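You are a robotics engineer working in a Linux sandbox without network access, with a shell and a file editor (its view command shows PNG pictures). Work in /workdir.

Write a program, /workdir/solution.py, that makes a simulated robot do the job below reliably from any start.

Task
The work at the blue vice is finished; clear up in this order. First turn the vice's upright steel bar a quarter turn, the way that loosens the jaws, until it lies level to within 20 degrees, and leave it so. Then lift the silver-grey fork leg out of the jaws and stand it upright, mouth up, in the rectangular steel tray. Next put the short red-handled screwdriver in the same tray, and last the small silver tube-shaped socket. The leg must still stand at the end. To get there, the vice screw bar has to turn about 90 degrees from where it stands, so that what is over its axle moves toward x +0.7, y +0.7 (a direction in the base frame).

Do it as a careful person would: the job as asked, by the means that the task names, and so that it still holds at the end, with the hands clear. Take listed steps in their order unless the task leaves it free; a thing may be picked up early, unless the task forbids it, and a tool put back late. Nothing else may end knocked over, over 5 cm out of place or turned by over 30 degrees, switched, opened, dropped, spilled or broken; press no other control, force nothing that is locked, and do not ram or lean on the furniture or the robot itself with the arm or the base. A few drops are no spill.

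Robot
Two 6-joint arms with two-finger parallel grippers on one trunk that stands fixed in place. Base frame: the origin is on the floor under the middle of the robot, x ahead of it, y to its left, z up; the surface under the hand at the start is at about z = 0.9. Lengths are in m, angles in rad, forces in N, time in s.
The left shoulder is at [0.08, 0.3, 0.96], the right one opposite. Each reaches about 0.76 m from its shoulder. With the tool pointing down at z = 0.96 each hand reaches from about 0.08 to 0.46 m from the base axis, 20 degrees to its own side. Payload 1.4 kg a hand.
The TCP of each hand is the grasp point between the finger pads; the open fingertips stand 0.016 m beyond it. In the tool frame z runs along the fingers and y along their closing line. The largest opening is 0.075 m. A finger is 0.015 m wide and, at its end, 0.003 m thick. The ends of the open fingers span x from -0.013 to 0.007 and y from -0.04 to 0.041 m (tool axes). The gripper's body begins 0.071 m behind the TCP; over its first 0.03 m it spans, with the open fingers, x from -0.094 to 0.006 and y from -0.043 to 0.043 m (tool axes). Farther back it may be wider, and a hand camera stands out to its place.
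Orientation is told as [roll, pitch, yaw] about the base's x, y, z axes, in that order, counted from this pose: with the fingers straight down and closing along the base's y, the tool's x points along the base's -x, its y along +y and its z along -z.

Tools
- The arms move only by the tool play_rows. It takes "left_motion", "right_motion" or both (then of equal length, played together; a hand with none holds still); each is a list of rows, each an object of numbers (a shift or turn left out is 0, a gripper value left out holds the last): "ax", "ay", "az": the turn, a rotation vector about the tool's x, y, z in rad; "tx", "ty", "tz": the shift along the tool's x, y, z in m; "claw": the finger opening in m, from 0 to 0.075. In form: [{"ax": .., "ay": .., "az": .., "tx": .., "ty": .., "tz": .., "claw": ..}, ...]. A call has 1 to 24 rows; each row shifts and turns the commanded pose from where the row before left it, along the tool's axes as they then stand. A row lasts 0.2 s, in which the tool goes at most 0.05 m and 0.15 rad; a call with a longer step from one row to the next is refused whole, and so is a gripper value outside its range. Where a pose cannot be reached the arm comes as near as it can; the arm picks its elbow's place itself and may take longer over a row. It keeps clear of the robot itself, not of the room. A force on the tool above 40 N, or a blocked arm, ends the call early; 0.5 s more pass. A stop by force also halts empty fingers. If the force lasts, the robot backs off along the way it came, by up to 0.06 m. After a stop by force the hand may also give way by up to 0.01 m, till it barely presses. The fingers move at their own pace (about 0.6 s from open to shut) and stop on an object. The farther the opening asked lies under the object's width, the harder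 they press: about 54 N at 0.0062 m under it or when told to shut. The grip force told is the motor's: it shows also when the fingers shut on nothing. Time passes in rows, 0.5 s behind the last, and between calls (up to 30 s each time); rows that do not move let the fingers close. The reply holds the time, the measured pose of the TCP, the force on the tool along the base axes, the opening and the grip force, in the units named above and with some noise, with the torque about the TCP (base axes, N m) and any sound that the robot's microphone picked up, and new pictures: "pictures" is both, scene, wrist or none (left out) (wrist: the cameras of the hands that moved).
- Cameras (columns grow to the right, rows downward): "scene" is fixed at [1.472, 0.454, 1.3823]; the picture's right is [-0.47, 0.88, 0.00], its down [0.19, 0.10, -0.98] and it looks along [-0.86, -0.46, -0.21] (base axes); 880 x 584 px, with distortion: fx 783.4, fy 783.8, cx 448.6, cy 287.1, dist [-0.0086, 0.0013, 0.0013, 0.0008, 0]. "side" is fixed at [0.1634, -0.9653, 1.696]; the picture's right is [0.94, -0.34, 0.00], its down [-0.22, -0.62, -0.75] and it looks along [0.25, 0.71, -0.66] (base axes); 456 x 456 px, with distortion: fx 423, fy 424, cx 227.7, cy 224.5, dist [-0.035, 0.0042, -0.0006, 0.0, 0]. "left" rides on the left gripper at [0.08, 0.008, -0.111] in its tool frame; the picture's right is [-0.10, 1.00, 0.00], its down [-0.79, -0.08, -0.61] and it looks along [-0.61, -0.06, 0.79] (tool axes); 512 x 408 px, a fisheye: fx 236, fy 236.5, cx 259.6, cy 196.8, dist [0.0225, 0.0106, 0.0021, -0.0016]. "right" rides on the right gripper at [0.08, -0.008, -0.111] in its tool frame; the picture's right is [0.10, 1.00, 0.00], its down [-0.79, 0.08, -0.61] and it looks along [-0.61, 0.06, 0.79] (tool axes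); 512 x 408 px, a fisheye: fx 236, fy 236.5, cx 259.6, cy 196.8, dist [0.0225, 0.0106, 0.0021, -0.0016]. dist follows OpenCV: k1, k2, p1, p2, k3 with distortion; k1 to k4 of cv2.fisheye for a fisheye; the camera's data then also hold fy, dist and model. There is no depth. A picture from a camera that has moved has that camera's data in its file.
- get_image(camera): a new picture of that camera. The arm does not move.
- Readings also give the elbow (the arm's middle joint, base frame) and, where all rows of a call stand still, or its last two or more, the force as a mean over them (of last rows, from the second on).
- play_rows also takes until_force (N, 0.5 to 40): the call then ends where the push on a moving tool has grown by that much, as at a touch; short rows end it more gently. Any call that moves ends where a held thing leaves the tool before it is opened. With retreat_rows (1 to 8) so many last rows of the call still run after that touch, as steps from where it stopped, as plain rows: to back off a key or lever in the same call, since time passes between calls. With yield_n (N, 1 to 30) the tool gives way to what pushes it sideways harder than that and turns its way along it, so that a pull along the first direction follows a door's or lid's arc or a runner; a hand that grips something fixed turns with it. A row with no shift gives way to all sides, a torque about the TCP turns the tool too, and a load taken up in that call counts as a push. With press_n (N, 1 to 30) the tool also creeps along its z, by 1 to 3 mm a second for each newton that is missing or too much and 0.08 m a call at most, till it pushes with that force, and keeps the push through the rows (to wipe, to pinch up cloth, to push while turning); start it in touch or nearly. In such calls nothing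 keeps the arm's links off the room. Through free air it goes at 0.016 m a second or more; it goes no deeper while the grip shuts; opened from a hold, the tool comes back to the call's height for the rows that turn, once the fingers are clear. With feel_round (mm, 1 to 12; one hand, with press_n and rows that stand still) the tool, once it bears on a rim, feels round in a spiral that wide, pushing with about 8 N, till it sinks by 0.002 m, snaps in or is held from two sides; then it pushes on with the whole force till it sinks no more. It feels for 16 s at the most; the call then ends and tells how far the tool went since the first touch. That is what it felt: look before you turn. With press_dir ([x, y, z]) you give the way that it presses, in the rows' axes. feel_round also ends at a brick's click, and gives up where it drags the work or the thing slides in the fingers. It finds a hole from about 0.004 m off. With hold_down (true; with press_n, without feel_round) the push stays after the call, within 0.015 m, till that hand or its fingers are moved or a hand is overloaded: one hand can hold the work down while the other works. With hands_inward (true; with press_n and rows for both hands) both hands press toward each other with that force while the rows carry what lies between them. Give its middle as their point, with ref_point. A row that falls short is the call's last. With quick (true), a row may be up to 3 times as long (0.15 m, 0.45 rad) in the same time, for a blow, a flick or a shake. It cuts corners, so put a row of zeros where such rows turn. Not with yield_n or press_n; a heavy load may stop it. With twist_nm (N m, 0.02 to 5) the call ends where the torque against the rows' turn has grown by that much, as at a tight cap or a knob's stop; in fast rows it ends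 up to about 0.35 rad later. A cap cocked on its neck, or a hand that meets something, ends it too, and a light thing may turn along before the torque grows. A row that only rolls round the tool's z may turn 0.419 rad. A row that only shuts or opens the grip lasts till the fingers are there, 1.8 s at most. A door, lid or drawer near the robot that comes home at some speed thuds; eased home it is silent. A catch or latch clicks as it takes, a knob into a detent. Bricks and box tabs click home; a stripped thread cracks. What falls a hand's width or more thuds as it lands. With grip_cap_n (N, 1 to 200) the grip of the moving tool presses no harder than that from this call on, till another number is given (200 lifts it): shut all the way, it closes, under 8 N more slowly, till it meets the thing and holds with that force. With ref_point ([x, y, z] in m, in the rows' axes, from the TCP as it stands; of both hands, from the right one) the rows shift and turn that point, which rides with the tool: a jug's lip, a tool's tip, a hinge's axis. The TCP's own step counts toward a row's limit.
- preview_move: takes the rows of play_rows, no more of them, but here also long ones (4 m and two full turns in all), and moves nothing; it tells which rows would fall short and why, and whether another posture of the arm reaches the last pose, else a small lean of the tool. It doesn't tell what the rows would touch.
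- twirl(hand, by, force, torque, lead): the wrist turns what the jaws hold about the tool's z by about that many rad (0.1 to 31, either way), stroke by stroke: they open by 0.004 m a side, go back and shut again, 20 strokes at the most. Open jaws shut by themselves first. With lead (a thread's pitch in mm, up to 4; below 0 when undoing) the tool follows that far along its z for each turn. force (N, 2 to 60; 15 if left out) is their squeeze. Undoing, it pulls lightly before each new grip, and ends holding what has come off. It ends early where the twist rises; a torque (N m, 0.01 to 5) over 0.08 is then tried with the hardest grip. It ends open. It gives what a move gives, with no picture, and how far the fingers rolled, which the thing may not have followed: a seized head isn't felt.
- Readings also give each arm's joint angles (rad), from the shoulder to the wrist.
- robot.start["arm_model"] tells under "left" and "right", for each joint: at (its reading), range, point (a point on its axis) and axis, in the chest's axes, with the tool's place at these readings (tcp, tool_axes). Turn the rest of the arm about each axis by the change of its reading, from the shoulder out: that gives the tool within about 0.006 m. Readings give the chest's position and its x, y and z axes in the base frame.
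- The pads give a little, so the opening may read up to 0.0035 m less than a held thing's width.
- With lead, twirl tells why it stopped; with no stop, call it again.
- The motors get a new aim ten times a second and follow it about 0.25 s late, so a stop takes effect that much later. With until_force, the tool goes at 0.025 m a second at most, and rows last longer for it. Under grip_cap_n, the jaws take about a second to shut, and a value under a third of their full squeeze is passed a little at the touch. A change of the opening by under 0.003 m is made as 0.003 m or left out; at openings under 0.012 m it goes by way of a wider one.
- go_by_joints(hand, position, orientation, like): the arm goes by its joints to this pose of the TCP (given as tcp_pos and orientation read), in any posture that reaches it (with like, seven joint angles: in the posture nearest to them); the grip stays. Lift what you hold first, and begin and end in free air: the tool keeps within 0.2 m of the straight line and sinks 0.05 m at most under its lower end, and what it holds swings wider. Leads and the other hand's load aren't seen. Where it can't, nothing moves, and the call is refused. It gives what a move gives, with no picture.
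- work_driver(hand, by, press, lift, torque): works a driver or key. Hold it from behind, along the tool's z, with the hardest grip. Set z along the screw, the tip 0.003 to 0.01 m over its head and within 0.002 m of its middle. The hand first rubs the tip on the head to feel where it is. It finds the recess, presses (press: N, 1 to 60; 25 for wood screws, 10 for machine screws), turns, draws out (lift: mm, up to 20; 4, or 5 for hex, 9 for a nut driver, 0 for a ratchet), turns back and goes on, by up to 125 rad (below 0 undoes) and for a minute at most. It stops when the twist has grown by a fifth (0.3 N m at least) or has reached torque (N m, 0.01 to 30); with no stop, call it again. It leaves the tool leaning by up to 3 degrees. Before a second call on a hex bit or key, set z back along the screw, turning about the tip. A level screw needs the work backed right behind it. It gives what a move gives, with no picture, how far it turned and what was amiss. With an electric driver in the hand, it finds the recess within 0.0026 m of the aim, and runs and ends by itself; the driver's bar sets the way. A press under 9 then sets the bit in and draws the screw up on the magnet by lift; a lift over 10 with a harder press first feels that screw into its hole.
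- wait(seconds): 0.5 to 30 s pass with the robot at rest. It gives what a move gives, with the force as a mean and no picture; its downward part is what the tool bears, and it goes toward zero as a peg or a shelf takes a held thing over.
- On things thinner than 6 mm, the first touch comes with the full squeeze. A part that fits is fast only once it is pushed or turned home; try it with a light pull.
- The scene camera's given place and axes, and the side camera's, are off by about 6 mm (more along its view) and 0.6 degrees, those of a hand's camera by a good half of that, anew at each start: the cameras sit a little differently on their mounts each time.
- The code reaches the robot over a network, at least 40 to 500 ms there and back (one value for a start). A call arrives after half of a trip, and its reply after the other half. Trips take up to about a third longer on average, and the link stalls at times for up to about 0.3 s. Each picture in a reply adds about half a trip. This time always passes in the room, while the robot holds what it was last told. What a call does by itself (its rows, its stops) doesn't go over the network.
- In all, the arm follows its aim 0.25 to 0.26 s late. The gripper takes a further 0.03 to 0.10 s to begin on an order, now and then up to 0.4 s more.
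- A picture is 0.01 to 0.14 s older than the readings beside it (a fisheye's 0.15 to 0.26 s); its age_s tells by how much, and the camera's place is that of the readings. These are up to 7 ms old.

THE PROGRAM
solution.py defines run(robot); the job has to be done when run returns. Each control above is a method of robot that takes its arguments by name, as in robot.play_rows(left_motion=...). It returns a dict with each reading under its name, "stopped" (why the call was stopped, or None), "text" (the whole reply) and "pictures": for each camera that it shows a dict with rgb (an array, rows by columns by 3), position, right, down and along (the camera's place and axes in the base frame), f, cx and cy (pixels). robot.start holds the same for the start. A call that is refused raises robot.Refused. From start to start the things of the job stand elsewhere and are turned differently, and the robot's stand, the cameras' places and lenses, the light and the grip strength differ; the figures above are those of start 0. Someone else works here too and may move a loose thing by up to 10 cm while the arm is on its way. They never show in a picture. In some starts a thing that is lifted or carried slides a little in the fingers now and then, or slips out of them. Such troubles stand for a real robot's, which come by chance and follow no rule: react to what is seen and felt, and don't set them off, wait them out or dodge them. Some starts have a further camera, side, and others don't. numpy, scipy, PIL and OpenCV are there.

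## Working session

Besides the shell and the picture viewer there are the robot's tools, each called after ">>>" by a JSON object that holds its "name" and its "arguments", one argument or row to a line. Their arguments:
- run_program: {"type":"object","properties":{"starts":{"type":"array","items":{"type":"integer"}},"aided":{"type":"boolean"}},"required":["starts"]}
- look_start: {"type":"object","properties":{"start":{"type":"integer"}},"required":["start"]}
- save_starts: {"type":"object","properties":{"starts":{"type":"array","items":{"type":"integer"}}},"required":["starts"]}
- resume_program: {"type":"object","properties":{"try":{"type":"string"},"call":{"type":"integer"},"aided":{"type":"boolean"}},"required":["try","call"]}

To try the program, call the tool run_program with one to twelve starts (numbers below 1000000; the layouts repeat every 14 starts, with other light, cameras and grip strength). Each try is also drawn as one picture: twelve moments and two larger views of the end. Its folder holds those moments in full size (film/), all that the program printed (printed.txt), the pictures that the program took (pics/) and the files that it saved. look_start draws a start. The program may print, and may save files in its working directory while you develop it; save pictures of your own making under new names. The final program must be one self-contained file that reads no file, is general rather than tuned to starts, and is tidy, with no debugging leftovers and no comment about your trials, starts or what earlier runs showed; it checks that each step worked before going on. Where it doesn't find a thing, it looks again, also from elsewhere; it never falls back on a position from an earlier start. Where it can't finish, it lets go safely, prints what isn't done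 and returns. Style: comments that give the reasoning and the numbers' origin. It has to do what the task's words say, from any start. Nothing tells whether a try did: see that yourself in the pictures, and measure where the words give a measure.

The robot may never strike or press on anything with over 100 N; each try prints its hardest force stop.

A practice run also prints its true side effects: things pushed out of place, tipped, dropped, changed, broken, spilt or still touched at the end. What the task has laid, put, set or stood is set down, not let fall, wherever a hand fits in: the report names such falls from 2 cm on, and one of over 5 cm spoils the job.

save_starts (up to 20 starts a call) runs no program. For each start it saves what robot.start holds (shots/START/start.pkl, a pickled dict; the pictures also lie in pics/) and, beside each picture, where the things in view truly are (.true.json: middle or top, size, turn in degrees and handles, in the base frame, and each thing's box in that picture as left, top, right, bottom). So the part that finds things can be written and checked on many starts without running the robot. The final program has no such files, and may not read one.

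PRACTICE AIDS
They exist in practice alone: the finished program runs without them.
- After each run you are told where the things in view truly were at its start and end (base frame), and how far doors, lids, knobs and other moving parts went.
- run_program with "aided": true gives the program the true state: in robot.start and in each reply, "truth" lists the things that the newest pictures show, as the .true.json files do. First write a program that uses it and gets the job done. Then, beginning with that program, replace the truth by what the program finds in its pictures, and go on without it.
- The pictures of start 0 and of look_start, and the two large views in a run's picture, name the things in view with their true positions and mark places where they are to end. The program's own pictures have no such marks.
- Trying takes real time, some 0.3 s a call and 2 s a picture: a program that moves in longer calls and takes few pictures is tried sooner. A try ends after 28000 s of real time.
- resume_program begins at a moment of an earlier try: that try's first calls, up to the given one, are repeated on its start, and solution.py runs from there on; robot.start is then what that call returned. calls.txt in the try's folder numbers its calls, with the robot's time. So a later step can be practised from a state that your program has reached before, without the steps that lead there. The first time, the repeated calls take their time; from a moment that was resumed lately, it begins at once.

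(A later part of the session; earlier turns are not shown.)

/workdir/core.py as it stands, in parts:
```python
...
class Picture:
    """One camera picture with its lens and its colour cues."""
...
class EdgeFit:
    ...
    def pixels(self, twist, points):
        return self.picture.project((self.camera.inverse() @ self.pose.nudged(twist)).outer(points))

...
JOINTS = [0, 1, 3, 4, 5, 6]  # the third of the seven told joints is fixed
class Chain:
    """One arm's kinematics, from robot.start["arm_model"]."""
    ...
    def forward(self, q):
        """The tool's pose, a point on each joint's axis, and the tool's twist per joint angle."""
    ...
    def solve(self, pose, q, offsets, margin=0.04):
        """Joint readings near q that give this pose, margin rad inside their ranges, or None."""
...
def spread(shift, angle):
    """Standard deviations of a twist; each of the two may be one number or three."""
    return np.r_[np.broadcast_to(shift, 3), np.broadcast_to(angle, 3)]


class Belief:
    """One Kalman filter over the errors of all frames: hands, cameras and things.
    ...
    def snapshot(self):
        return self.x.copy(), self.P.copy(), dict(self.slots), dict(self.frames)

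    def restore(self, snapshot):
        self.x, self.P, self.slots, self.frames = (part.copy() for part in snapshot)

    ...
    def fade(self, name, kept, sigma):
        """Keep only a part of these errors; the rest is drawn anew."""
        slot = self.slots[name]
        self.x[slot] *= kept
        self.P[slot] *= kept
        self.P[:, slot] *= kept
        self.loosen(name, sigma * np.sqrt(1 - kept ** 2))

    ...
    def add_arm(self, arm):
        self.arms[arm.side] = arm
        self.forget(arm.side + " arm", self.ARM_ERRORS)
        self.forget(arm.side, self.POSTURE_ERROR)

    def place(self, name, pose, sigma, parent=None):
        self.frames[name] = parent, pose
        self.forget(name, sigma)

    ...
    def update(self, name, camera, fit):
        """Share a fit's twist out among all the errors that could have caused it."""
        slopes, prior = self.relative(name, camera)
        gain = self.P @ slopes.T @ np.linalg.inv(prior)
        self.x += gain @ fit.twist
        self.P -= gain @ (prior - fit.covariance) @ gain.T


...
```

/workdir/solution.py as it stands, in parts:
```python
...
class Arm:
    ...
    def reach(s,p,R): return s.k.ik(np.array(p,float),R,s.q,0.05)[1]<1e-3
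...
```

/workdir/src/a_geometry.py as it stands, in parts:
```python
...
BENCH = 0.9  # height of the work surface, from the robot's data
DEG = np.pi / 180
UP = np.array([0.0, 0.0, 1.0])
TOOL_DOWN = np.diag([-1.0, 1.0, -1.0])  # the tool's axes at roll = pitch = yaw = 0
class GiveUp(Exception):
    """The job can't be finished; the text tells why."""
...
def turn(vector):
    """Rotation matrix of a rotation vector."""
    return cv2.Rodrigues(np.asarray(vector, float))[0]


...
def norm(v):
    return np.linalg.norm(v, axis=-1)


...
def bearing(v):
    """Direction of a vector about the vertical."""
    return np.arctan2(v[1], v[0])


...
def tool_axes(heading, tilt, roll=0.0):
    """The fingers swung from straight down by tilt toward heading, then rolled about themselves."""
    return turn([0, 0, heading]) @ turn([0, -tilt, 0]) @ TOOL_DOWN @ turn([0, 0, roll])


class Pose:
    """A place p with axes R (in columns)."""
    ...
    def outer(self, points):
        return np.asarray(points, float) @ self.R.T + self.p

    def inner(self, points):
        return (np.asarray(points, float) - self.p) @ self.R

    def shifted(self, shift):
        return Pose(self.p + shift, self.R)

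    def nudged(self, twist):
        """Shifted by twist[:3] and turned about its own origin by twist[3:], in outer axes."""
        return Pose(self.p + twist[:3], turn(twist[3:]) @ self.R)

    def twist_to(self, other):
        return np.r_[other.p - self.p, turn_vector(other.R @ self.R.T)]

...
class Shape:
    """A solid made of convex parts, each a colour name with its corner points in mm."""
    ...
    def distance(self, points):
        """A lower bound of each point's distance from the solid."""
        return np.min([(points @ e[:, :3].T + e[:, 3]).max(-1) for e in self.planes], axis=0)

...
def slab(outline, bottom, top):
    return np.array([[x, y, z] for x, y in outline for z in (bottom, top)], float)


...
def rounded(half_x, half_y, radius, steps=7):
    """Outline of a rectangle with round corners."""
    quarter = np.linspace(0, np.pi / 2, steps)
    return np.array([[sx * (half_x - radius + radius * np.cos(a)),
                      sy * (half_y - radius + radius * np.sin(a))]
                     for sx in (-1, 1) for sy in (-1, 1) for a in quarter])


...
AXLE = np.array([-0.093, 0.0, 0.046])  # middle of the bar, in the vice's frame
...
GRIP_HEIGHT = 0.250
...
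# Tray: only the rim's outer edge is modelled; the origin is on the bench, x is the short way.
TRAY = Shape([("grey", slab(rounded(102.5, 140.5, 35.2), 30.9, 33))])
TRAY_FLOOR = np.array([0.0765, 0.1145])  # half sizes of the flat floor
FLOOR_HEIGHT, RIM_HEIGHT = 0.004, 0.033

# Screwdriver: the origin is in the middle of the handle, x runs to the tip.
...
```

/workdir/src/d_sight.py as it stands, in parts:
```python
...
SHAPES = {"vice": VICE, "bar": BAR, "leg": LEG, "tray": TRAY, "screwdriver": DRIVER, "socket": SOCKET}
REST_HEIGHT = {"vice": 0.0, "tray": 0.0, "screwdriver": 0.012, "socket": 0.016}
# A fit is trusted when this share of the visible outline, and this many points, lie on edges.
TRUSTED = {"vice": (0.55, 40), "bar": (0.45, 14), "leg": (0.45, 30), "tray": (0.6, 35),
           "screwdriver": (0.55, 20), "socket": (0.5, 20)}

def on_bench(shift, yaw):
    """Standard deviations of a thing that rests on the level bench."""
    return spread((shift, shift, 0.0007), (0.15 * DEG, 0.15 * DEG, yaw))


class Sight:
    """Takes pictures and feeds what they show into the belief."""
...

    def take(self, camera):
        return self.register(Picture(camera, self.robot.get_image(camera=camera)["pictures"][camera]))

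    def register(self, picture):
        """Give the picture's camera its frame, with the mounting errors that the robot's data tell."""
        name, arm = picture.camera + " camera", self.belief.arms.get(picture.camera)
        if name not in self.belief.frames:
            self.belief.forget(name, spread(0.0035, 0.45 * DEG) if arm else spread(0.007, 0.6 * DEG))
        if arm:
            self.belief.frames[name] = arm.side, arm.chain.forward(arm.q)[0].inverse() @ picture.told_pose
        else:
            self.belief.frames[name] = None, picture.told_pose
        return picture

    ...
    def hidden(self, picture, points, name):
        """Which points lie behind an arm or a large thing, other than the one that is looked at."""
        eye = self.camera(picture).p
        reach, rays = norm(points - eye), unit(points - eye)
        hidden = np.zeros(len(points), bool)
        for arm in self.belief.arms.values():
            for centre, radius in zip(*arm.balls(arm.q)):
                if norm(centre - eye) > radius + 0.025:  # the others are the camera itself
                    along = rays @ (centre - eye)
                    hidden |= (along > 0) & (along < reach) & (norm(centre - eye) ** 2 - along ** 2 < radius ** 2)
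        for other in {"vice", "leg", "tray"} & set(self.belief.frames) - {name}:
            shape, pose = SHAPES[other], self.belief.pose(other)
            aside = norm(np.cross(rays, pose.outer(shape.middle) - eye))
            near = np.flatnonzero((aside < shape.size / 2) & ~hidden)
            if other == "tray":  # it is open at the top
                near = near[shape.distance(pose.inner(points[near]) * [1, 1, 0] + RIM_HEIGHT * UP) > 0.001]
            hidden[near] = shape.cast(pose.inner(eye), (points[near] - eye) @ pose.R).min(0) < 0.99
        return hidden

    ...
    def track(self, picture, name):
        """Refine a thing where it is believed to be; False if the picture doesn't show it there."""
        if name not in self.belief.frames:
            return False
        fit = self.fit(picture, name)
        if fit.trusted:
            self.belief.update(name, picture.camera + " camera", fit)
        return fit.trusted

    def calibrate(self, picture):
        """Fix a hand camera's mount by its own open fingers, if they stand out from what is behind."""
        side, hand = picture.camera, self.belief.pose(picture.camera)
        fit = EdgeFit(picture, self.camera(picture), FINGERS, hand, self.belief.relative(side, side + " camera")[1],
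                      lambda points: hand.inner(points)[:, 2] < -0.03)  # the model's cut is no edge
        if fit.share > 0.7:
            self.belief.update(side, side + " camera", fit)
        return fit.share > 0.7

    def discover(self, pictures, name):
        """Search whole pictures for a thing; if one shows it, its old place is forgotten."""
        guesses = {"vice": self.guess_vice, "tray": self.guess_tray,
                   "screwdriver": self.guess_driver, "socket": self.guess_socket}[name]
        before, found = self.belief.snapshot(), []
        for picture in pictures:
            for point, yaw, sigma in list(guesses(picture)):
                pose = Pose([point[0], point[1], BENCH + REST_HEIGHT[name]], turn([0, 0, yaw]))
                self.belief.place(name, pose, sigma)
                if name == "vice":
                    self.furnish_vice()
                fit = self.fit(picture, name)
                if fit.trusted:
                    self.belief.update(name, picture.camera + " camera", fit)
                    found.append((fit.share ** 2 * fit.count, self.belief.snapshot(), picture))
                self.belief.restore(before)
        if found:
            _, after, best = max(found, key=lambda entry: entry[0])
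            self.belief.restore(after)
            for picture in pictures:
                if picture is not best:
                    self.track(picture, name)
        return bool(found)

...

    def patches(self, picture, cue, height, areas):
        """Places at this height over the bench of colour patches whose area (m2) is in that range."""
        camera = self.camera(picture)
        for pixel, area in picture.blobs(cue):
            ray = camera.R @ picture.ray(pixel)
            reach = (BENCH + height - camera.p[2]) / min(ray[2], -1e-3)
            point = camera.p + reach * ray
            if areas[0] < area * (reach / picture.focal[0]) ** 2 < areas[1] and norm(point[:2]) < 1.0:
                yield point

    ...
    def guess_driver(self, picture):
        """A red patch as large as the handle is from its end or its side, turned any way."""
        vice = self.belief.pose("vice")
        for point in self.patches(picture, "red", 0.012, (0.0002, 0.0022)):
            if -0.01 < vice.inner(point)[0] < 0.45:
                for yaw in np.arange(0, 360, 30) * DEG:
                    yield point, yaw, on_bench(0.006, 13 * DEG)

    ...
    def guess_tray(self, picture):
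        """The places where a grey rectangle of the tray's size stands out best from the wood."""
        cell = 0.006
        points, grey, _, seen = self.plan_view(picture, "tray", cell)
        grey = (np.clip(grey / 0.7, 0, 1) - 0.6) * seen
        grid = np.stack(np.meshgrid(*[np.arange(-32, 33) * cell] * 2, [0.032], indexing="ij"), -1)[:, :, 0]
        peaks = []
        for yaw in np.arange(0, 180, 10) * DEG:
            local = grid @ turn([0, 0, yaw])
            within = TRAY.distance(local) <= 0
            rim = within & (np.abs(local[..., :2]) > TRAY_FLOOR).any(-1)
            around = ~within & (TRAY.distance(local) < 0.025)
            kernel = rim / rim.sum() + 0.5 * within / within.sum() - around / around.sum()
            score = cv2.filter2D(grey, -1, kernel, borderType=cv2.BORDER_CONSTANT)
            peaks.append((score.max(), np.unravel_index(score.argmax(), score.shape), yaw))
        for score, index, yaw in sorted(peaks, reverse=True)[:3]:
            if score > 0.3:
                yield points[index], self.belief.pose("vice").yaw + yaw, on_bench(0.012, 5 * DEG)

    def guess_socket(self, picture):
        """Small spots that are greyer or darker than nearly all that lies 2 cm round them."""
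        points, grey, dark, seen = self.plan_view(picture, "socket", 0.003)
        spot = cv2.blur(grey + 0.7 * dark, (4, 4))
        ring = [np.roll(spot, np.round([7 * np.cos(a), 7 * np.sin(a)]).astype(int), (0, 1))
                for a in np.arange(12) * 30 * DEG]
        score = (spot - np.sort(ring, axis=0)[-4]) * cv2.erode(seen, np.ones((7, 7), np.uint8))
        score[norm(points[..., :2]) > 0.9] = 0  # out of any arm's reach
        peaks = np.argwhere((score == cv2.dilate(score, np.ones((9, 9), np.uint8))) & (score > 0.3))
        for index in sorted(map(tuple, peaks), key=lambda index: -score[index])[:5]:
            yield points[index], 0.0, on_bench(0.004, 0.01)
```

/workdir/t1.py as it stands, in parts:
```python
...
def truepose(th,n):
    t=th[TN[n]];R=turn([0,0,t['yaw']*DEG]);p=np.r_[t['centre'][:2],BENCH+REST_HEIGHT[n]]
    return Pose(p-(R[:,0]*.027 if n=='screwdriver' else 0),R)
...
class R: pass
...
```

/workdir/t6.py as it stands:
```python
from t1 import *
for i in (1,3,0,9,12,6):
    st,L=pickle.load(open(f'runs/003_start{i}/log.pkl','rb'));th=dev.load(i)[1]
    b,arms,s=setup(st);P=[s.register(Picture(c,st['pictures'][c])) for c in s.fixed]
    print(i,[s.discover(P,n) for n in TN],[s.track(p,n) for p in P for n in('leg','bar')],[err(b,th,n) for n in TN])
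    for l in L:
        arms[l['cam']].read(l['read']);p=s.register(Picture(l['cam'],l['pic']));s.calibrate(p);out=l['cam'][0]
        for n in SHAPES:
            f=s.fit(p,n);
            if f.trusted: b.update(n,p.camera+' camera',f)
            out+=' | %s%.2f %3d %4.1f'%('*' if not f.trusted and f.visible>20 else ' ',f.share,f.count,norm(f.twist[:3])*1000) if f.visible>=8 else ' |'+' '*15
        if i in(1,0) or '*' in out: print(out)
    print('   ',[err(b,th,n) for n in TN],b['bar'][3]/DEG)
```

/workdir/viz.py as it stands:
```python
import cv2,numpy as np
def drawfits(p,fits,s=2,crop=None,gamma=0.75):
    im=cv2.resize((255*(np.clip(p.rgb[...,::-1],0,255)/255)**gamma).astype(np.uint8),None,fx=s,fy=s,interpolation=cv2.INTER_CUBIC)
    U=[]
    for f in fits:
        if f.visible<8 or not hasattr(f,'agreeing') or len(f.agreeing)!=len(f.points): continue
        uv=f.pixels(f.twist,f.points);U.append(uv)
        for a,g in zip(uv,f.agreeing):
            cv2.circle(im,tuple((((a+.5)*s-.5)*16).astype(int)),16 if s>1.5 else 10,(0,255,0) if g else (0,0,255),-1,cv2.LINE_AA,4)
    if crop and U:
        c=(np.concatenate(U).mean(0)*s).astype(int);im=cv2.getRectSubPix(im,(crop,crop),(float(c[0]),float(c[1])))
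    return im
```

```bash
cd /workdir && df -h . | tail -1
python - <<'E'
s=open('src/d_sight.py').read()
a=s.index('    def take(');b=s.index('    def register(')
s=s[:a]+'''    def take(self, camera):
        if camera in self.fixed:
            reply = self.robot.get_image(camera=camera)
        else:
            reply = self.belief.arms[camera].rest(pictures="wrist")
        return self.register(Picture(camera, reply["pictures"][camera]))

'''+s[b:]
s=s.replace('''                fit = self.fit(picture, name)
                if fit.trusted:
                    self.belief.update(name, picture.camera + " camera", fit)
                    found.append((fit.share ** 2 * fit.count, self.belief.snapshot(), picture))
                self.belief.restore(before)
        if found:
            _, after, best = max(found, key=lambda entry: entry[0])
            self.belief.restore(after)
            for picture in pictures:
                if picture is not best:
                    self.track(picture, name)
        return bool(found)
''','''                fits = [self.track(picture, name)]
                if fits[0].trusted:
                    # The other pictures vote too; clutter alone gives a share of some 0.4.
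                    fits += [self.track(other, name) for other in pictures if other is not picture]
                    votes = sum((fit.share - 0.4) * np.sqrt(fit.visible) for fit in fits if fit.visible >= 15)
                    found.append((votes, self.belief.snapshot()))
                self.belief.restore(before)
        votes, after = max(found, key=lambda entry: entry[0], default=(0, None))
        if votes > 0:
            self.belief.restore(after)
        return votes > 0
''')
s=s.replace('''        """Refine a thing where it is believed to be; False if the picture doesn't show it there."""
        if name not in self.belief.frames:
            return False
        fit = self.fit(picture, name)
        if fit.trusted:
            self.belief.update(name, picture.camera + " camera", fit)
        return fit.trusted
''','''        """Fit a thing where it is believed to be, and learn from the fit if it can be trusted."""
        fit = self.fit(picture, name)
        if fit.trusted:
            self.belief.update(name, picture.camera + " camera", fit)
        return fit
''')
s=s.replace('''        score[norm(points[..., :2]) > 0.9] = 0  # out of any arm's reach
''','''        score[~self.on_open_bench(points)] = 0
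''')
s=s.replace('''        vice = self.belief.pose("vice")
        for point in self.patches(picture, "red", 0.012, (0.0002, 0.0022)):
            if -0.01 < vice.inner(point)[0] < 0.45:''','''        for point in self.patches(picture, "red", 0.012, (0.0002, 0.0022)):
            if self.on_open_bench(point):''')
s=s.replace('''    def patches(''','''    def on_open_bench(self, points):
        """The vice is bolted to the bench's front left corner; the arms reach 0.9 m at the most."""
        local = self.belief.pose("vice").inner(points)
        return (local[..., 0] > 0) & (local[..., 1] < -0.09) & (norm(points[..., :2]) < 0.95)

    def floor_at(self, point):
        """Height of what a thing rests on there: the tray's floor or the bench."""
        return BENCH + FLOOR_HEIGHT * self.in_tray(point)

    def in_tray(self, point):
        """Whether a point is over the tray, inside its 10 mm wide rim."""
        return "tray" in self.belief.frames and beyond_rim(self.belief.pose("tray").inner(point)) < -0.01

    def patches(''')
s=s.replace('''                pose = Pose([point[0], point[1], BENCH + REST_HEIGHT[name]], turn([0, 0, yaw]))
''','''                height = self.floor_at(point) + REST_HEIGHT[name] if name in REST_HEIGHT else BENCH
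                pose = Pose([point[0], point[1], height], turn([0, 0, yaw]))
''')
s=s.replace('REST_HEIGHT = {"vice": 0.0, "tray": 0.0, "screwdriver": 0.012, "socket": 0.016}','REST_HEIGHT = {"screwdriver": 0.012, "socket": 0.016}  # of their middles')
s=s.replace('shape.distance(pose.inner(points[near]) * [1, 1, 0] + RIM_HEIGHT * UP) > 0.001','beyond_rim(pose.inner(points[near])) > 0')
s=s.replace('''        grid = np.stack(np.meshgrid(*[np.arange(-32, 33) * cell] * 2, [0.032], indexing="ij"), -1)[:, :, 0]''','''        grid = np.dstack(np.meshgrid(*[np.arange(-32, 33) * cell] * 2, indexing="ij"))''')
s=s.replace('''            local = grid @ turn([0, 0, yaw])
            within = TRAY.distance(local) <= 0
            rim = within & (np.abs(local[..., :2]) > TRAY_FLOOR).any(-1)
            around = ~within & (TRAY.distance(local) < 0.025)
''','''            beyond = beyond_rim(grid @ turn([0, 0, yaw])[:2, :2])
            within, rim, around = beyond < 0, np.abs(beyond + 0.012) < 0.012, np.abs(beyond - 0.012) < 0.012
''')
s=s.replace('"leg": (0.45, 30)','"leg": (0.55, 20)').replace('"vice": (0.55, 40)','"vice": (0.55, 30)')
s=s.replace('''def on_bench(''','''def beyond_rim(points):
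    """How far points in the tray's frame lie outside its outline, seen from above (inside: < 0)."""
    corner = np.abs(points[..., :2]) - (TRAY_RIM - TRAY_CORNER)
    return norm(np.maximum(corner, 0)) + np.minimum(corner.max(-1), 0) - TRAY_CORNER


def on_bench(''')
open('src/d_sight.py','w').write(s)
s=open('src/a_geometry.py').read()
s=s.replace('''TRAY = Shape([("grey", slab(rounded(102.5, 140.5, 35.2), 30.9, 33))])
TRAY_FLOOR = np.array([0.0765, 0.1145])  # half sizes of the flat floor
FLOOR_HEIGHT, RIM_HEIGHT = 0.004, 0.033
''','''TRAY_RIM, TRAY_FLOOR = np.array([0.1025, 0.1405]), np.array([0.0765, 0.1145])  # half sizes
TRAY_CORNER, FLOOR_HEIGHT, RIM_HEIGHT = 0.035, 0.004, 0.033
TRAY = Shape([("grey", 1000 * slab(rounded(*TRAY_RIM, TRAY_CORNER), RIM_HEIGHT - 0.002, RIM_HEIGHT))])
''')
open('src/a_geometry.py','w').write(s)
s=open('t1.py').read().replace("BENCH+REST_HEIGHT[n]","BENCH+REST_HEIGHT.get(n,0)");open('t1.py','w').write(s)
E
cat > src/e_motion.py <<'E'


# --------------------------------------------------------------------------------------- motion

OPEN = 0.075
STRAIGHT_ELBOW = 0.24  # the elbow's reading with the arm stretched out
FAST, SLOW, CREEP = 0.035, 0.012, 0.004  # m per row of 0.2 s; a row turns 3.5 rad per m of that


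class Arm:
    """One arm: its readings, the pose that it was last told, and moves in true coordinates."""

    def __init__(self, robot, side, belief):
        self.robot, self.side, self.belief = robot, side, belief
        self.chain = Chain(robot.start, side)
        self.foot = self.chain.points[0]
        belief.add_arm(self)
        self.q = np.array(robot.start[side + "_joint angles"])[JOINTS]
        self.read(robot.start)
        self.aim = self.reading
        self.trim = np.zeros(6)  # added to every aim, to bear a load on the soft joints

    def read(self, reply):
        q = np.array(reply[self.side + "_joint angles"])[JOINTS]
        # The posture's error is a new one after about a radian of the joints' travel.
        self.belief.fade(self.side, np.exp(-norm(q - self.q)), Belief.POSTURE_ERROR)
        self.q = q
        axes = Rotation.from_euler("xyz", reply[self.side + "_orientation"]).as_matrix() @ TOOL_DOWN
        self.reading = Pose(reply[self.side + "_tcp_pos"], axes)
        self.opening = reply[self.side + "_grip_width"]
        self.force = np.array(reply[self.side + "_force"])

    @property
    def pose(self):
        return self.true_pose(self.q)

    def true_pose(self, q):
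        errors = self.belief[self.side + " arm"]
        return self.chain.forward(q + errors[:6])[0].shifted(errors[6:]).nudged(self.belief[self.side])

    def balls(self, q, opening=None):
        errors = self.belief[self.side + " arm"]
        centres, radii = self.chain.balls(q + errors[:6], self.opening if opening is None else opening)
        return centres + errors[6:] + self.belief[self.side][:3], radii

    def joints_for(self, pose, near=None, bend=0.1):
        """Readings at which the tool truly has this pose with the elbow bent so much, or None."""
        errors = self.belief[self.side + " arm"]
        if near is None:  # a middling posture, facing the target
            near = np.array([-bearing(pose.p - self.foot), 0.3, 1.4, 0.3, np.pi / 2, 0.0])
        q = self.chain.solve(pose.nudged(-self.belief[self.side]).shifted(-errors[6:]), near, errors[:6])
        return q if q is not None and q[2] > STRAIGHT_ELBOW + bend else None

    def line(self, poses, start=None):
        """Joint path along straight lines through these poses, or None if it leaves the reach."""
        path = [self.q if start is None else start]
        here = self.true_pose(path[0])
        for pose in poses:
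            twist = here.twist_to(pose)
            steps = int(max(norm(twist[:3]) / 0.02, norm(twist[3:]) / 0.1)) + 1
            for step in range(1, steps + 1):
                path.append(self.joints_for(here.nudged(twist * step / steps), path[-1]))
                if path[-1] is None:
                    return None
            here = pose
        return path

    def follow(self, path, speed, **options):
        """Play a joint path, easing in and out so that the soft arm doesn't swing."""
        if path is None:
            raise GiveUp(f"the {self.side} arm can't reach where it has to go")
        poses = [self.chain.forward(q)[0] for q in path]
        twists = np.array([a.twist_to(b) for a, b in zip(poses, poses[1:])])
        marks = np.r_[0, np.cumsum(np.maximum(norm(twists[:, :3]), norm(twists[:, 3:]) / 3.5) + 1e-9)]
        count = int(marks[-1] / speed) + 3
        steps = np.minimum(np.minimum(np.arange(count) + 1, count - np.arange(count)), 3)
        along = np.cumsum(steps) / steps.sum()
        joints = np.transpose([np.interp(along * marks[-1], marks, column) for column in np.transpose(path)])
        # The last aim lies a little off the path's beginning; that gap is closed on the way.
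        gap = poses[0].nudged(self.trim).twist_to(self.aim)
        return self.play([self.chain.forward(q)[0].nudged(self.trim + gap * (1 - share))
                          for q, share in zip(joints, along)], **options)

    def move(self, *poses, speed=SLOW, **options):
        return self.follow(self.line(poses), speed, **options)

    def play(self, aims, claw=None, **options):
        """Send these aims as rows; False if the robot stopped or fell short on the way."""
        for first in range(0, len(aims), 24):
            rows = []
            for aim in aims[first:first + 24]:
                step = (self.aim.twist_to(aim).reshape(2, 3) @ self.aim.R).ravel()
                rows.append(dict(zip(("tx", "ty", "tz", "ax", "ay", "az"), map(float, step))))
                if claw is not None:
                    rows[-1]["claw"] = float(claw)
                self.aim = aim
            self.reply = self.robot.play_rows(**{self.side + "_motion": rows}, **options)
            self.read(self.reply)
            if self.reply["stopped"] or any("out of reach" in key for key in self.reply):
                self.aim = self.reading.nudged(self.trim)
                return False
        return True

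    def rest(self, **options):
        """Stand still till the readings do too, so that a picture belongs to them."""
        for _ in range(4):
            before = self.reading
            self.play([self.aim], **options)
            if norm(before.twist_to(self.reading) * [1, 1, 1, 0.2, 0.2, 0.2]) < 0.002:
                break
        return self.reply

    def settle(self, pose, within=0.002):
        """Friction leaves the tool short of its aim: aim past by what is missing, a few times."""
        for _ in range(3):
            miss = self.pose.twist_to(pose)
            if norm(miss[:3]) < within and norm(miss[3:]) < 1.2 * DEG:
                break
            miss *= min(1, 0.015 / norm(miss[:3]), 0.08 / norm(miss[3:]))
            self.play([self.aim.nudged(miss / 2), self.aim.nudged(miss), self.aim.nudged(miss)])

    def grip(self, opening, **options):
        self.play([self.aim], claw=opening, **options)
E
cat > src/f_job.py <<'E'


# -------------------------------------------------------------------------------------- the job

LEVEL = 90 * DEG


class Job:
    def __init__(self, robot):
        self.belief = Belief()
        self.arms = [Arm(robot, side, self.belief) for side in ("left", "right")]
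        self.sight = Sight(robot, self.belief)
        self.cameras = self.sight.fixed + [arm.side for arm in self.arms]

    def where(self, name):
        return self.belief.pose(name)

    # ---- looking

    def look(self, cameras):
        """Take pictures and refine all that is known; gives them, and the fits by thing."""
        pictures = [self.sight.take(camera) for camera in cameras]
        fits = {name: [] for name in SHAPES}
        for picture in pictures:
            arm = self.belief.arms.get(picture.camera)
            if arm and arm.opening > OPEN - 0.001:
                self.sight.calibrate(picture)
            for name in SHAPES:
                if name in self.belief.frames:
                    fits[name].append(self.sight.track(picture, name))
        return pictures, fits

    # ---- keeping clear

    def clearance(self, arm, path, ignore=(), opening=None):
        """The least gap between the arm and the bench or any known thing along a joint path."""
        balls = [arm.balls(q, opening) for q in path]
        centres, radii = (np.concatenate(part) for part in zip(*balls))
        if "vice" not in self.belief.frames:
            return np.inf
        local = self.where("vice").inner(centres)
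        gaps = [np.hypot(np.maximum(-local[:, 0], 0), np.maximum(local[:, 2], 0))] if "bench" not in ignore else []
        for name in set(SHAPES) & set(self.belief.frames) - set(ignore):
            local = self.where(name).inner(centres)
            if name == "tray":  # its wall, 26 mm from the floor's edge to the rim's
                gaps.append(np.hypot(np.maximum(np.abs(beyond_rim(local) + 0.011) - 0.011, 0),
                                     np.maximum(local[:, 2] - RIM_HEIGHT, 0)))
            else:
                gaps.append(SHAPES[name].distance(local))
        return (np.array(gaps) - radii).min()

    def drawn_back(self, arm, heading, tilt=35 * DEG):
        """A pose close to the arm's own foot, well above the bench and short of the vice."""
        way = np.array([np.cos(heading), np.sin(heading), 0])
        return Pose(arm.foot * [1, 1, 0] + 0.19 * way + (BENCH + 0.2) * UP, tool_axes(heading, tilt))

    def travel(self, arm, pose, claw=None):
        """Go to a pose by the joints: straight if that is clear, else by way of the arm's foot."""
        goal = arm.joints_for(pose)
        if goal is None:
            raise GiveUp(f"the {arm.side} arm can't reach where it has to go")
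        out, back = (arm.joints_for(self.drawn_back(arm, -q[0])) for q in (arm.q, goal))
        routes = []
        for stops in ([], [out], [back], [out, back]):
            stops = [arm.q] + stops + [goal]
            path = np.concatenate([np.linspace(a, b, int(np.abs(b - a).max() / 0.04) + 2)
                                   for a, b in zip(stops, stops[1:])])
            routes.append((min(self.clearance(arm, path, opening=OPEN), 0.03) - 0.002 * len(stops), path))
        if not arm.follow(max(routes, key=lambda route: route[0])[1], FAST, claw=claw):
            raise GiveUp(f"the {arm.side} arm was stopped on its way")

    def watch(self, arm, point):
        """Draw the arm back with its camera toward a point."""
        self.travel(arm, self.drawn_back(arm, np.clip(bearing(point - arm.foot), -0.9, 0.9)), OPEN)

    # ---- getting ready

    def get_ready(self):
        for arm in self.arms:
            # The hands may start low in front of the bench: back first, then up.
            heading = bearing(arm.pose.p - arm.foot)
            back = self.drawn_back(arm, heading)
            low = Pose([back.p[0], back.p[1], arm.pose.p[2] + 0.02], arm.pose.R)
            arm.move(low, Pose([back.p[0], back.p[1], max(low.p[2], BENCH + 0.1)], low.R), speed=FAST)
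            self.travel(arm, self.drawn_back(arm, 0.0), OPEN)
        pictures, _ = self.look(self.cameras)
        for name in ("vice", "tray", "screwdriver", "socket"):
            if not self.sight.discover(pictures, name):
                raise GiveUp(f"no {name}")
        for picture in pictures:
            for name in ("leg", "bar"):
                self.sight.track(picture, name)

    # ---- the bar

    def bar_angle(self):
        """How far the bar's upper end has gone from upright toward the vice's left."""
        way = self.where("bar").R[:, 2] @ self.where("vice").R
        return np.arctan2(way[1], way[2])

    def pusher(self, angle, sense, heading, tilt, gap=0.0):
        """The tool's pose with the shut fingers against the bar, 60 mm from the axle."""
        along = np.array([0, np.sin(angle), np.cos(angle)])
        ahead = sense * np.array([0, np.cos(angle), -np.sin(angle)])
        touch = 0.012 + 0.007 * abs(np.sin(angle))  # from the TCP to the bar's middle: side, then underside
        return self.where("vice") @ Pose(AXLE + [0.004, 0, 0] + 0.060 * along - (touch + gap) * ahead,
                                         tool_axes(heading, tilt))

    def loosen_vice(self):
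        vice = self.where("vice")
        arm = min(self.arms, key=lambda arm: abs(vice.inner(arm.foot)[1]))
        heading, tilt = bearing(vice.inner(vice.outer(AXLE)) - vice.inner(arm.foot)), 50 * DEG
        near = self.pusher(0, 1, heading, tilt, 0.02)
        away = near.shifted(-0.05 * near.R[:, 2])
        self.travel(arm, away)
        self.look([arm.side])
        arm.grip(0)
        arm.move(self.pusher(0, 1, heading, tilt, 0.02))
        for a in range(0, 90, 15):
            arm.move(*[self.pusher(b * DEG, 1, heading, tilt) for b in (a + 5, a + 10, a + 15)], speed=CREEP)
            self.robot_probe()
        arm.move(arm.pose.shifted(0.02 * UP), arm.pose.shifted(0.02 * UP - 0.07 * arm.pose.R[:, 2]))
        self.belief.place("bar", Pose(AXLE, turn([-LEVEL, 0, 0])), spread((0.001, 0.0003, 0.0003), (12 * DEG, 0.001, 0.001)), "vice")
        self.look(self.cameras)
        print(self.bar_angle() / DEG)

    def robot_probe(self):
        self.sight.robot.get_image(camera="side")


def run(robot):
    job = Job(robot)
    try:
        job.get_ready()
        job.loosen_vice()
    except (GiveUp, robot.Refused) as why:
        print("Not done:", why)
E
cat > dbg.py <<'E'


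# ---------------------------------------------------------------- development wrapper (not in the final file)
import pickle as _pk, time as _time, traceback as _tb
np.set_printoptions(precision=1, suppress=True, linewidth=200)
_LOG = open('dbg.txt', 'w'); _REC = []; _S = dict(n=0, job=None, truth={})
_TN = {'fork leg': 'leg', 'small steel tray': 'tray', 'red screwdriver': 'screwdriver', '16 mm socket': 'socket', 'vice screw bar': 'bar'}
def _log(*a): print(*a, file=_LOG, flush=True)
def _strip(r):
    r = dict(r); r['pictures'] = {c: dict(p, rgb=cv2.imencode('.png', p['rgb'])[1]) for c, p in (r.get('pictures') or {}).items()}; return r
class _Robot:
    def __init__(s, robot): s._r = robot; s.start = robot.start; s.Refused = robot.Refused; _REC.append(('start', {}, _strip(robot.start)))
    def __getattr__(s, name):
        def call(**kw):
            r = getattr(s._r, name)(**kw); _S['n'] += 1; _REC.append((name, kw, _strip(r)))
            if name == 'play_rows':
                side = 'left' if 'left_motion' in kw else 'right'; rows = kw[side + '_motion']; arm = _S['job'].belief.arms[side]
                rd = Pose(r[side + '_tcp_pos'], Rotation.from_euler('xyz', r[side + '_orientation']).as_matrix() @ TOOL_DOWN); lag = rd.twist_to(arm.aim)
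                import sys; f = sys._getframe(2); st = []
                while f and len(st) < 4: st.append(f.f_code.co_name); f = f.f_back
                extra = {k: v for k, v in r.items() if not k.startswith(('left_', 'right_', 'chest')) and k not in ('text', 'time', 'pictures', 'truth', 'stopped')}
                _log('%3d t%.1f %s %s n%d' % (_S['n'], r['time'], side[0], '<'.join(st), len(rows)), 'p', rd.p * 1000, 'lag', lag[:3] * 1000, lag[3:] / DEG, 'F', np.array(r[side + '_force']),
                     'w %.1f/%.0f' % (r[side + '_grip_width'] * 1000, r[side + '_finger_force']), 'el %.2f' % r[side + '_joint angles'][3], {k: v for k, v in kw.items() if 'motion' not in k} or '', r['stopped'] or '', extra or '')
            if r.get('pictures') and r.get('truth'):
                o = []
                for t in r['truth']:
                    if t['name'] in _TN and 'top' not in t:
                        v = (t['now'] - 2250,) if 'now' in t else (*[round(1000 * c) for c in t['centre']], t['yaw'], t['tilt'])
                        if _S['truth'].get(t['name']) != v: o.append('%s %s' % (_TN[t['name']], v)); _S['truth'][t['name']] = v
                if o: _log('      TRUTH', '; '.join(o))
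            return r
        return call
def _est(job):
    o = []
    for n, off in (('vice', [0, 0, 0]), ('leg', [0, 0, .162 - GRIP_HEIGHT]), ('tray', [0, 0, .016]), ('screwdriver', [.027, 0, 0]), ('socket', [0, 0, 0])):
        if n in job.belief.frames: p = job.where(n); o.append('%s %s y%.0f t%.1f' % (n[:4], (p.outer(off) * 1000).round(0), p.yaw / DEG, p.lean / DEG))
    return '; '.join(o)
def _draw(p, fits):
    s = 2 if p.fisheye or p.camera == 'side' else 1.2
    im = cv2.resize((255 * (np.clip(p.rgb[..., ::-1], 0, 255) / 255) ** .8).astype(np.uint8), None, fx=s, fy=s, interpolation=cv2.INTER_CUBIC)
    for f in fits:
        if f.visible >= 8 and hasattr(f, 'agreeing') and len(f.agreeing) == len(f.points):
            for a, g in zip(f.pixels(f.twist, f.points), f.agreeing):
                cv2.circle(im, tuple((((a + .5) * s - .5) * 16).astype(int)), 16, ((0, 255, 0) if f.trusted else (0, 255, 255)) if g else (0, 0, 255), -1, cv2.LINE_AA, 4)
    return im[::-1, ::-1] if p.fisheye else im
def _wrap(cls, name, after):
    f = getattr(cls, name)
    def g(self, *a, **k):
        r = f(self, *a, **k); after(self, r, *a, **k); return r
    g.__name__ = name; setattr(cls, name, g)
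def _after_look(job, r, *a, **k):
    for p in r[0]:
        fs = [(n, f) for n, l in r[1].items() for f in l if f.picture is p]
        _log('      look', p.camera, ' | '.join('%s%s %.2f/%d d%.1f' % (n[:4], '' if f.trusted else '*', f.share, f.visible, norm(f.twist[:3]) * 1000) for n, f in fs if f.visible >= 8))
        cv2.imwrite('v%03d_%s.jpg' % (_S['n'], p.camera), _draw(p, [f for _, f in fs]))
    _log('      EST', _est(job))
_wrap(Job, 'look', _after_look)
_wrap(Sight, 'discover', lambda s, r, pics, name, *a: _log('      discover', name, [p.camera for p in pics], r, _est(_S['job'])))
_init = Job.__init__
def _init2(self, robot): _S['job'] = self; _init(self, robot)
Job.__init__ = _init2
_run = run
def run(robot):
    t0 = _time.process_time()
    try: _run(_Robot(robot))
    except Exception: _log(_tb.format_exc()); print(_tb.format_exc()[-600:])
    _log('END cpu %.0f' % (_time.process_time() - t0), _est(_S['job'])); _pk.dump(_REC, open('rec.pkl', 'wb'))
E
cat > build.sh <<'E'
#!/bin/bash
cd /workdir; cat src/[a-z]_*.py > core.py
if [ "$1" = final ]; then cp core.py solution.py; else cat core.py dbg.py > solution.py; fi
python -c "import ast;ast.parse(open('solution.py').read())"
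E
./build.sh
```

```text
/dev/vda        252G  1.7G   80G   3% /
```

>>> {"name": "run_program", "arguments": {
  "starts": [9],
  "aided": true
}}

```text
start 9: the program ran to its end; ended at 60 s after 29 calls; force stops 0; side effects: none; picture: runs/004_start9/film.png
truly, at the start (base frame, m): vice screw bar middle [0.339, 0.27, 0.946], turned to 2250.0 degrees (shut 0.0, open 200.0); fork leg middle [0.431, 0.27, 1.124], turned 0.0 degrees; small steel tray top [0.55, 0.001, 0.904], turned 93.0 degrees; red screwdriver middle [0.629, -0.224, 0.912], turned 33.0 degrees; small steel tray middle [0.55, 0.001, 0.916], turned 93.0 degrees; 16 mm socket middle [0.479, -0.231, 0.916], turned -51.0 degrees; vice jaw middle [0.414, 0.27, 0.97], slid to 0.0375 (shut 0.0, open 0.08); oil bottle cap middle [0.41, 0.68, 0.935], turned -20.0 degrees; fork oil bottle middle [0.41, 0.68, 0.845], turned -20.0 degrees; open grease tub middle [0.53, 0.68, 0.768], turned 0.0 degrees; new oil seal middle [0.12, 0.63, 0.755], turned 0.0 degrees; degreaser bottle trigger middle [0.643, 0.68, 0.975], turned to -0.0 degrees (shut 0.0, open 20.0); dust seal middle [0.125, 0.69, 0.756], turned 0.0 degrees; new oil seal middle [0.07, 0.63, 0.755], turned 0.0 degrees; degreaser bottle middle [0.68, 0.68, 0.885], turned 0.0 degrees; dust seal middle [0.07, 0.69, 0.756], turned 0.0 degrees
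truly, at the end (base frame, m): vice screw bar middle [0.338, 0.27, 0.946], turned to 2303.1 degrees (shut 0.0, open 200.0); fork leg middle [0.43, 0.27, 1.124], turned 0.0 degrees; small steel tray top [0.55, 0.001, 0.904], turned 93.0 degrees; red screwdriver middle [0.629, -0.224, 0.912], turned 33.0 degrees; small steel tray middle [0.55, 0.001, 0.916], turned 93.0 degrees; 16 mm socket middle [0.479, -0.231, 0.916], turned -51.0 degrees; vice jaw middle [0.413, 0.27, 0.97], slid to 0.0384 (shut 0.0, open 0.08); oil bottle cap middle [0.41, 0.68, 0.935], turned -20.0 degrees; fork oil bottle middle [0.41, 0.68, 0.845], turned -20.0 degrees
truly, parts that move: vice screw bar turns from 0 (shut) to 200 (open) degrees: 2250 at the start, 2250 to 2303.1 on the way, 2303.1 at the end; vice jaw slides from 0 (shut) to 80 (open) mm: 37.5 at the start, 37.5 to 38.4 on the way, 38.4 at the end; degreaser bottle trigger turns from 0 (shut) to 20 (open) degrees: -0 at the start, -0 to -0 on the way, -0 at the end
54.522288225326925
```

```bash
cd /workdir && cat runs/004_start9/dbg.txt | cut -c1-260; cd runs/004_start9; ls pics/*.png | tr '\n' ' '
```

```text
  1 t2.5 l follow<move<get_ready<run n9 p [237.1 363.2 997.5] lag [ 2.1 -0.4  2.5] [ 0.3 -0.7 -0.1] F [-1.3 -0.1 -3.3] w 75.0/0 el 1.90   {"left joints allow a turn about the tool's z of": [1.92, -2.443]}
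  2 t5.0 l follow<travel<get_ready<run n8 p [ 248.   301.8 1098.5] lag [ 1.8 -1.6  1.4] [-0.1 -0.6 -0.1] F [1.5 0.4 2.1] w 75.0/0 el 1.79   {"left joints allow a turn about the tool's z of": [2.269, -2.269]}
  3 t7.2 r follow<move<get_ready<run n7 p [ 249.3 -299.6  996.3] lag [ 0.5 -0.1  3.7] [-0.  -0.6 -0.1] F [-0.1 -1.6 -2.2] w 75.0/0 el 1.89   {"right joints allow a turn about the tool's z of": [2.269, -2.269]}
  4 t9.7 r follow<travel<get_ready<run n8 p [ 249.9 -299.4 1096.3] lag [-0.1 -0.4  3.6] [-0.  -0.8 -0. ] F [ 1.4 -1.8  0.4] w 75.0/0 el 1.80   {"right joints allow a turn about the tool's z of": [2.269, -2.269]}
      TRUTH bar (0.0,); leg (431, 270, 1124, 0.0, 0); screwdriver (629, -224, 912, 33.0, 0); tray (550, 1, 916, 93.0, 0); socket (479, -231, 916, -51.0, 0)
  7 t11.7 l rest<take<look<g n1 p [ 247.8  301.7 1098.9] lag [ 2.  -1.5  1. ] [-0.  -0.5  0.1] F [ 0.4  0.8 -0.2] w 75.0/0 el 1.79 {'pictures': 'wrist'}  {"left joints allow a turn about the tool's z of": [2.269, -2.269]}
  8 t12.8 r rest<take<look<g n1 p [ 249.6 -299.6 1096.8] lag [ 0.2 -0.2  3.1] [ 0.  -0.7 -0.1] F [ 0.2 -1.  -1.5] w 75.0/0 el 1.80 {'pictures': 'wrist'}  {"right joints allow a turn about the tool's z of": [2.269, -2.269]}
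      look scene 
      look side 
      look left 
      look right 
      EST 
      discover vice ['scene', 'side', 'left', 'right'] True vice [432. 271. 900.] y-0 t0.0; leg [ 432.  271. 1124.] y-0 t0.0
      discover tray ['scene', 'side', 'left', 'right'] True vice [430. 269. 900.] y-0 t0.1; leg [ 431.  269. 1124.] y-0 t0.1; tray [547.  -1. 916.] y93 t0.2
      discover screwdriver ['scene', 'side', 'left', 'right'] True vice [436. 269. 900.] y-0 t0.1; leg [ 436.  269. 1124.] y-0 t0.1; tray [553.  -1. 915.] y93 t0.2; scre [ 634. -225.  913.] y34 t0.0
      discover socket ['scene', 'side', 'left', 'right'] True vice [437. 271. 900.] y-0 t0.1; leg [ 437.  271. 1124.] y-0 t0.1; tray [554.   2. 915.] y93 t0.2; scre [ 635. -222.  913.] y34 t0.0; sock [ 485. -230.  916.] y0 t0.0
  9 t30.5 l follow<travel<loosen_vice<run n6 p [ 307.6  240.2 1041.4] lag [ 0.  -0.2 -1.5] [-0.2 -0.3  0.4] F [0.7 2.8 1.5] w 75.0/0 el 2.23   {"left joints allow a turn about the tool's z of": [2.269, -1.92]}
 10 t31.6 l rest<take<look<g n1 p [ 307.6  240.2 1041.4] lag [ 0.  -0.2 -1.5] [-0.3 -0.4  0.4] F [1.5 0.  1.6] w 75.0/0 el 2.23 {'pictures': 'wrist'}  {"left joints allow a turn about the tool's z of": [2.269, -1.92]}
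      look left vice 0.60/141 d2.6 | bar 0.70/76 d0.3 | leg* 0.49/37 d1.2 | tray 0.80/91 d1.5 | scre 0.59/58 d1.0 | sock 0.52/42 d0.5
      EST vice [436. 271. 900.] y-0 t0.1; leg [ 436.  271. 1123.] y-0 t0.1; tray [553.   2. 915.] y93 t0.2; scre [ 635. -222.  913.] y34 t0.0; sock [ 484. -230.  916.] y0 t0.0
 11 t33.5 l grip<loosen_vice<run<run n1 p [ 308.   240.2 1040.7] lag [-0.4 -0.2 -0.8] [-0.2 -0.1  0.1] F [ 0.  -0.6  1. ] w 0.0/37 el 2.23   {"left joints allow a turn about the tool's z of": [2.269, -1.92]}
 12 t35.5 l follow<move<loosen_vice<run n6 p [ 343.   235.  1012.5] lag [ 0.7  0.5 -3.3] [ 0.   0.1 -0.2] F [-1.8 -0.5  0.9] w 0.0/37 el 2.30   {"left joints allow a turn about the tool's z of": [2.269, -1.92]}
 13 t38.5 l follow<move<loosen_vice<run n11 p [ 344.3  263.7 1010.1] lag [0.  6.2 0.6] [ 1.3 -0.4  0.8] F [ 0.7 -2.5 -0.1] w 0.0/38 el 2.32   {"left joints allow a turn about the tool's z of": [2.094, -2.094]}
      TRUTH bar (8.0,)
 15 t41.3 l follow<move<loosen_vice<run n8 p [ 343.5  277.4 1010.3] lag [ 1.2  6.9 -1.5] [ 1.1 -0.2  0.9] F [ 0.1 -3.7  0.1] w 0.0/37 el 2.32   {"left joints allow a turn about the tool's z of": [2.094, -2.269]}
      TRUTH bar (17.40000000000009,)
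 17 t44.2 l follow<move<loosen_vice<run n8 p [ 343.5  289.6 1006.9] lag [ 1.4  8.7 -3.4] [ 1.2 -0.1  0.9] F [-0.9 -1.9  3.3] w 0.0/38 el 2.34   {"left joints allow a turn about the tool's z of": [2.094, -2.269]}
      TRUTH bar (29.199999999999818,); leg (430, 270, 1124, 0.0, 0)
 19 t47.3 l follow<move<loosen_vice<run n9 p [344.4 304.  999.6] lag [ 0.7  6.9 -4.9] [1.2 0.4 0.9] F [ 0.4 -1.9  3.2] w 0.0/38 el 2.37   {"left joints allow a turn about the tool's z of": [1.92, -2.269]}
      TRUTH bar (44.30000000000018,)
 21 t50.4 l follow<move<loosen_vice<run n9 p [345.2 310.2 994.6] lag [  0.   10.9 -11.9] [1.7 1.4 1.7] F [-3.4 -2.4  8.1] w 0.0/38 el 2.40   {"left joints allow a turn about the tool's z of": [1.92, -2.269]}
      TRUTH bar (51.0,)
 23 t53.8 l follow<move<loosen_vice<run n11 p [345.5 311.8 990.6] lag [ -0.1  16.3 -22.6] [3.1 2.9 3.3] F [-9.9 -3.6 12. ] w 0.0/38 el 2.44   {"left joints allow a turn about the tool's z of": [1.92, -2.443]}
      TRUTH bar (52.09999999999991,)
 25 t57.1 l follow<move<loosen_vice<run n10 p [ 291.   324.  1049.9] lag [-1.  -0.9  2.6] [ 0.  -0.  -0.3] F [ 2.4 -1.4 -0.4] w 0.0/37 el 2.25   {"left joints allow a turn about the tool's z of": [1.92, -2.618]}
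      TRUTH bar (53.09999999999991,)
 28 t59.0 l rest<take<look<g n1 p [ 291.   324.1 1050. ] lag [-1.  -1.   2.5] [ 0.  -0.  -0.3] F [ 0.8 -1.4 -1.1] w 0.0/37 el 2.24 {'pictures': 'wrist'}  {"left joints allow a turn about the tool's z of": [1.92, -2.618]}
 29 t60.2 r rest<take<look<g n1 p [ 250.  -299.  1097.9] lag [-0.2 -0.8  2. ] [ 0.  -0.4 -0.2] F [ 0.1  0.1 -0.9] w 75.0/0 el 1.80 {'pictures': 'wrist'}  {"right joints allow a turn about the tool's z of": [2.269, -2.269]}
      look scene vice 0.63/186 d0.6 | bar 0.83/23 d0.3 | leg 0.89/141 d1.5 | tray 0.89/87 d1.2 | scre 0.92/102 d0.5 | sock 0.89/73 d0.3
      look side vice 0.82/176 d0.5 | bar 0.99/69 d1.2 | leg 0.87/85 d0.6 | tray 0.98/122 d0.4 | scre 0.96/75 d0.4 | sock 0.78/50 d0.2
      look left vice* 0.48/138 d3.6 | bar 0.47/74 d2.6 | leg* 0.47/17 d0.2 | tray 0.60/80 d3.6 | scre* 0.46/50 d1.7 | sock* 0.51/35 d2.2
      look right vice 0.89/119 d0.8 | leg 0.82/56 d0.6 | tray 0.73/95 d0.5 | scre 0.98/47 d0.7 | sock 0.57/65 d1.2
      EST vice [436. 270. 900.] y-0 t0.1; leg [ 436.  270. 1123.] y-0 t0.1; tray [554.   2. 915.] y93 t0.2; scre [ 635. -222.  913.] y34 t0.0; sock [ 484. -230.  916.] y0 t0.0
END cpu 18 vice [436. 270. 900.] y-0 t0.1; leg [ 436.  270. 1123.] y-0 t0.1; tray [554.   2. 915.] y93 t0.2; scre [ 635. -222.  913.] y34 t0.0; sock [ 484. -230.  916.] y0 t0.0
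pics/000_left.png pics/000_right.png pics/000_scene.png pics/000_side.png pics/006_scene.png pics/007_side.png pics/008_left.png pics/009_right.png pics/012_left.png pics/017_side.png pics/019_side.png pics/022_side.png pics/024_side.png pics/027_side.png pics/029_side.png pics/032_scene.png pics/033_side.png pics/034_left.png pics/035_right.png 
```

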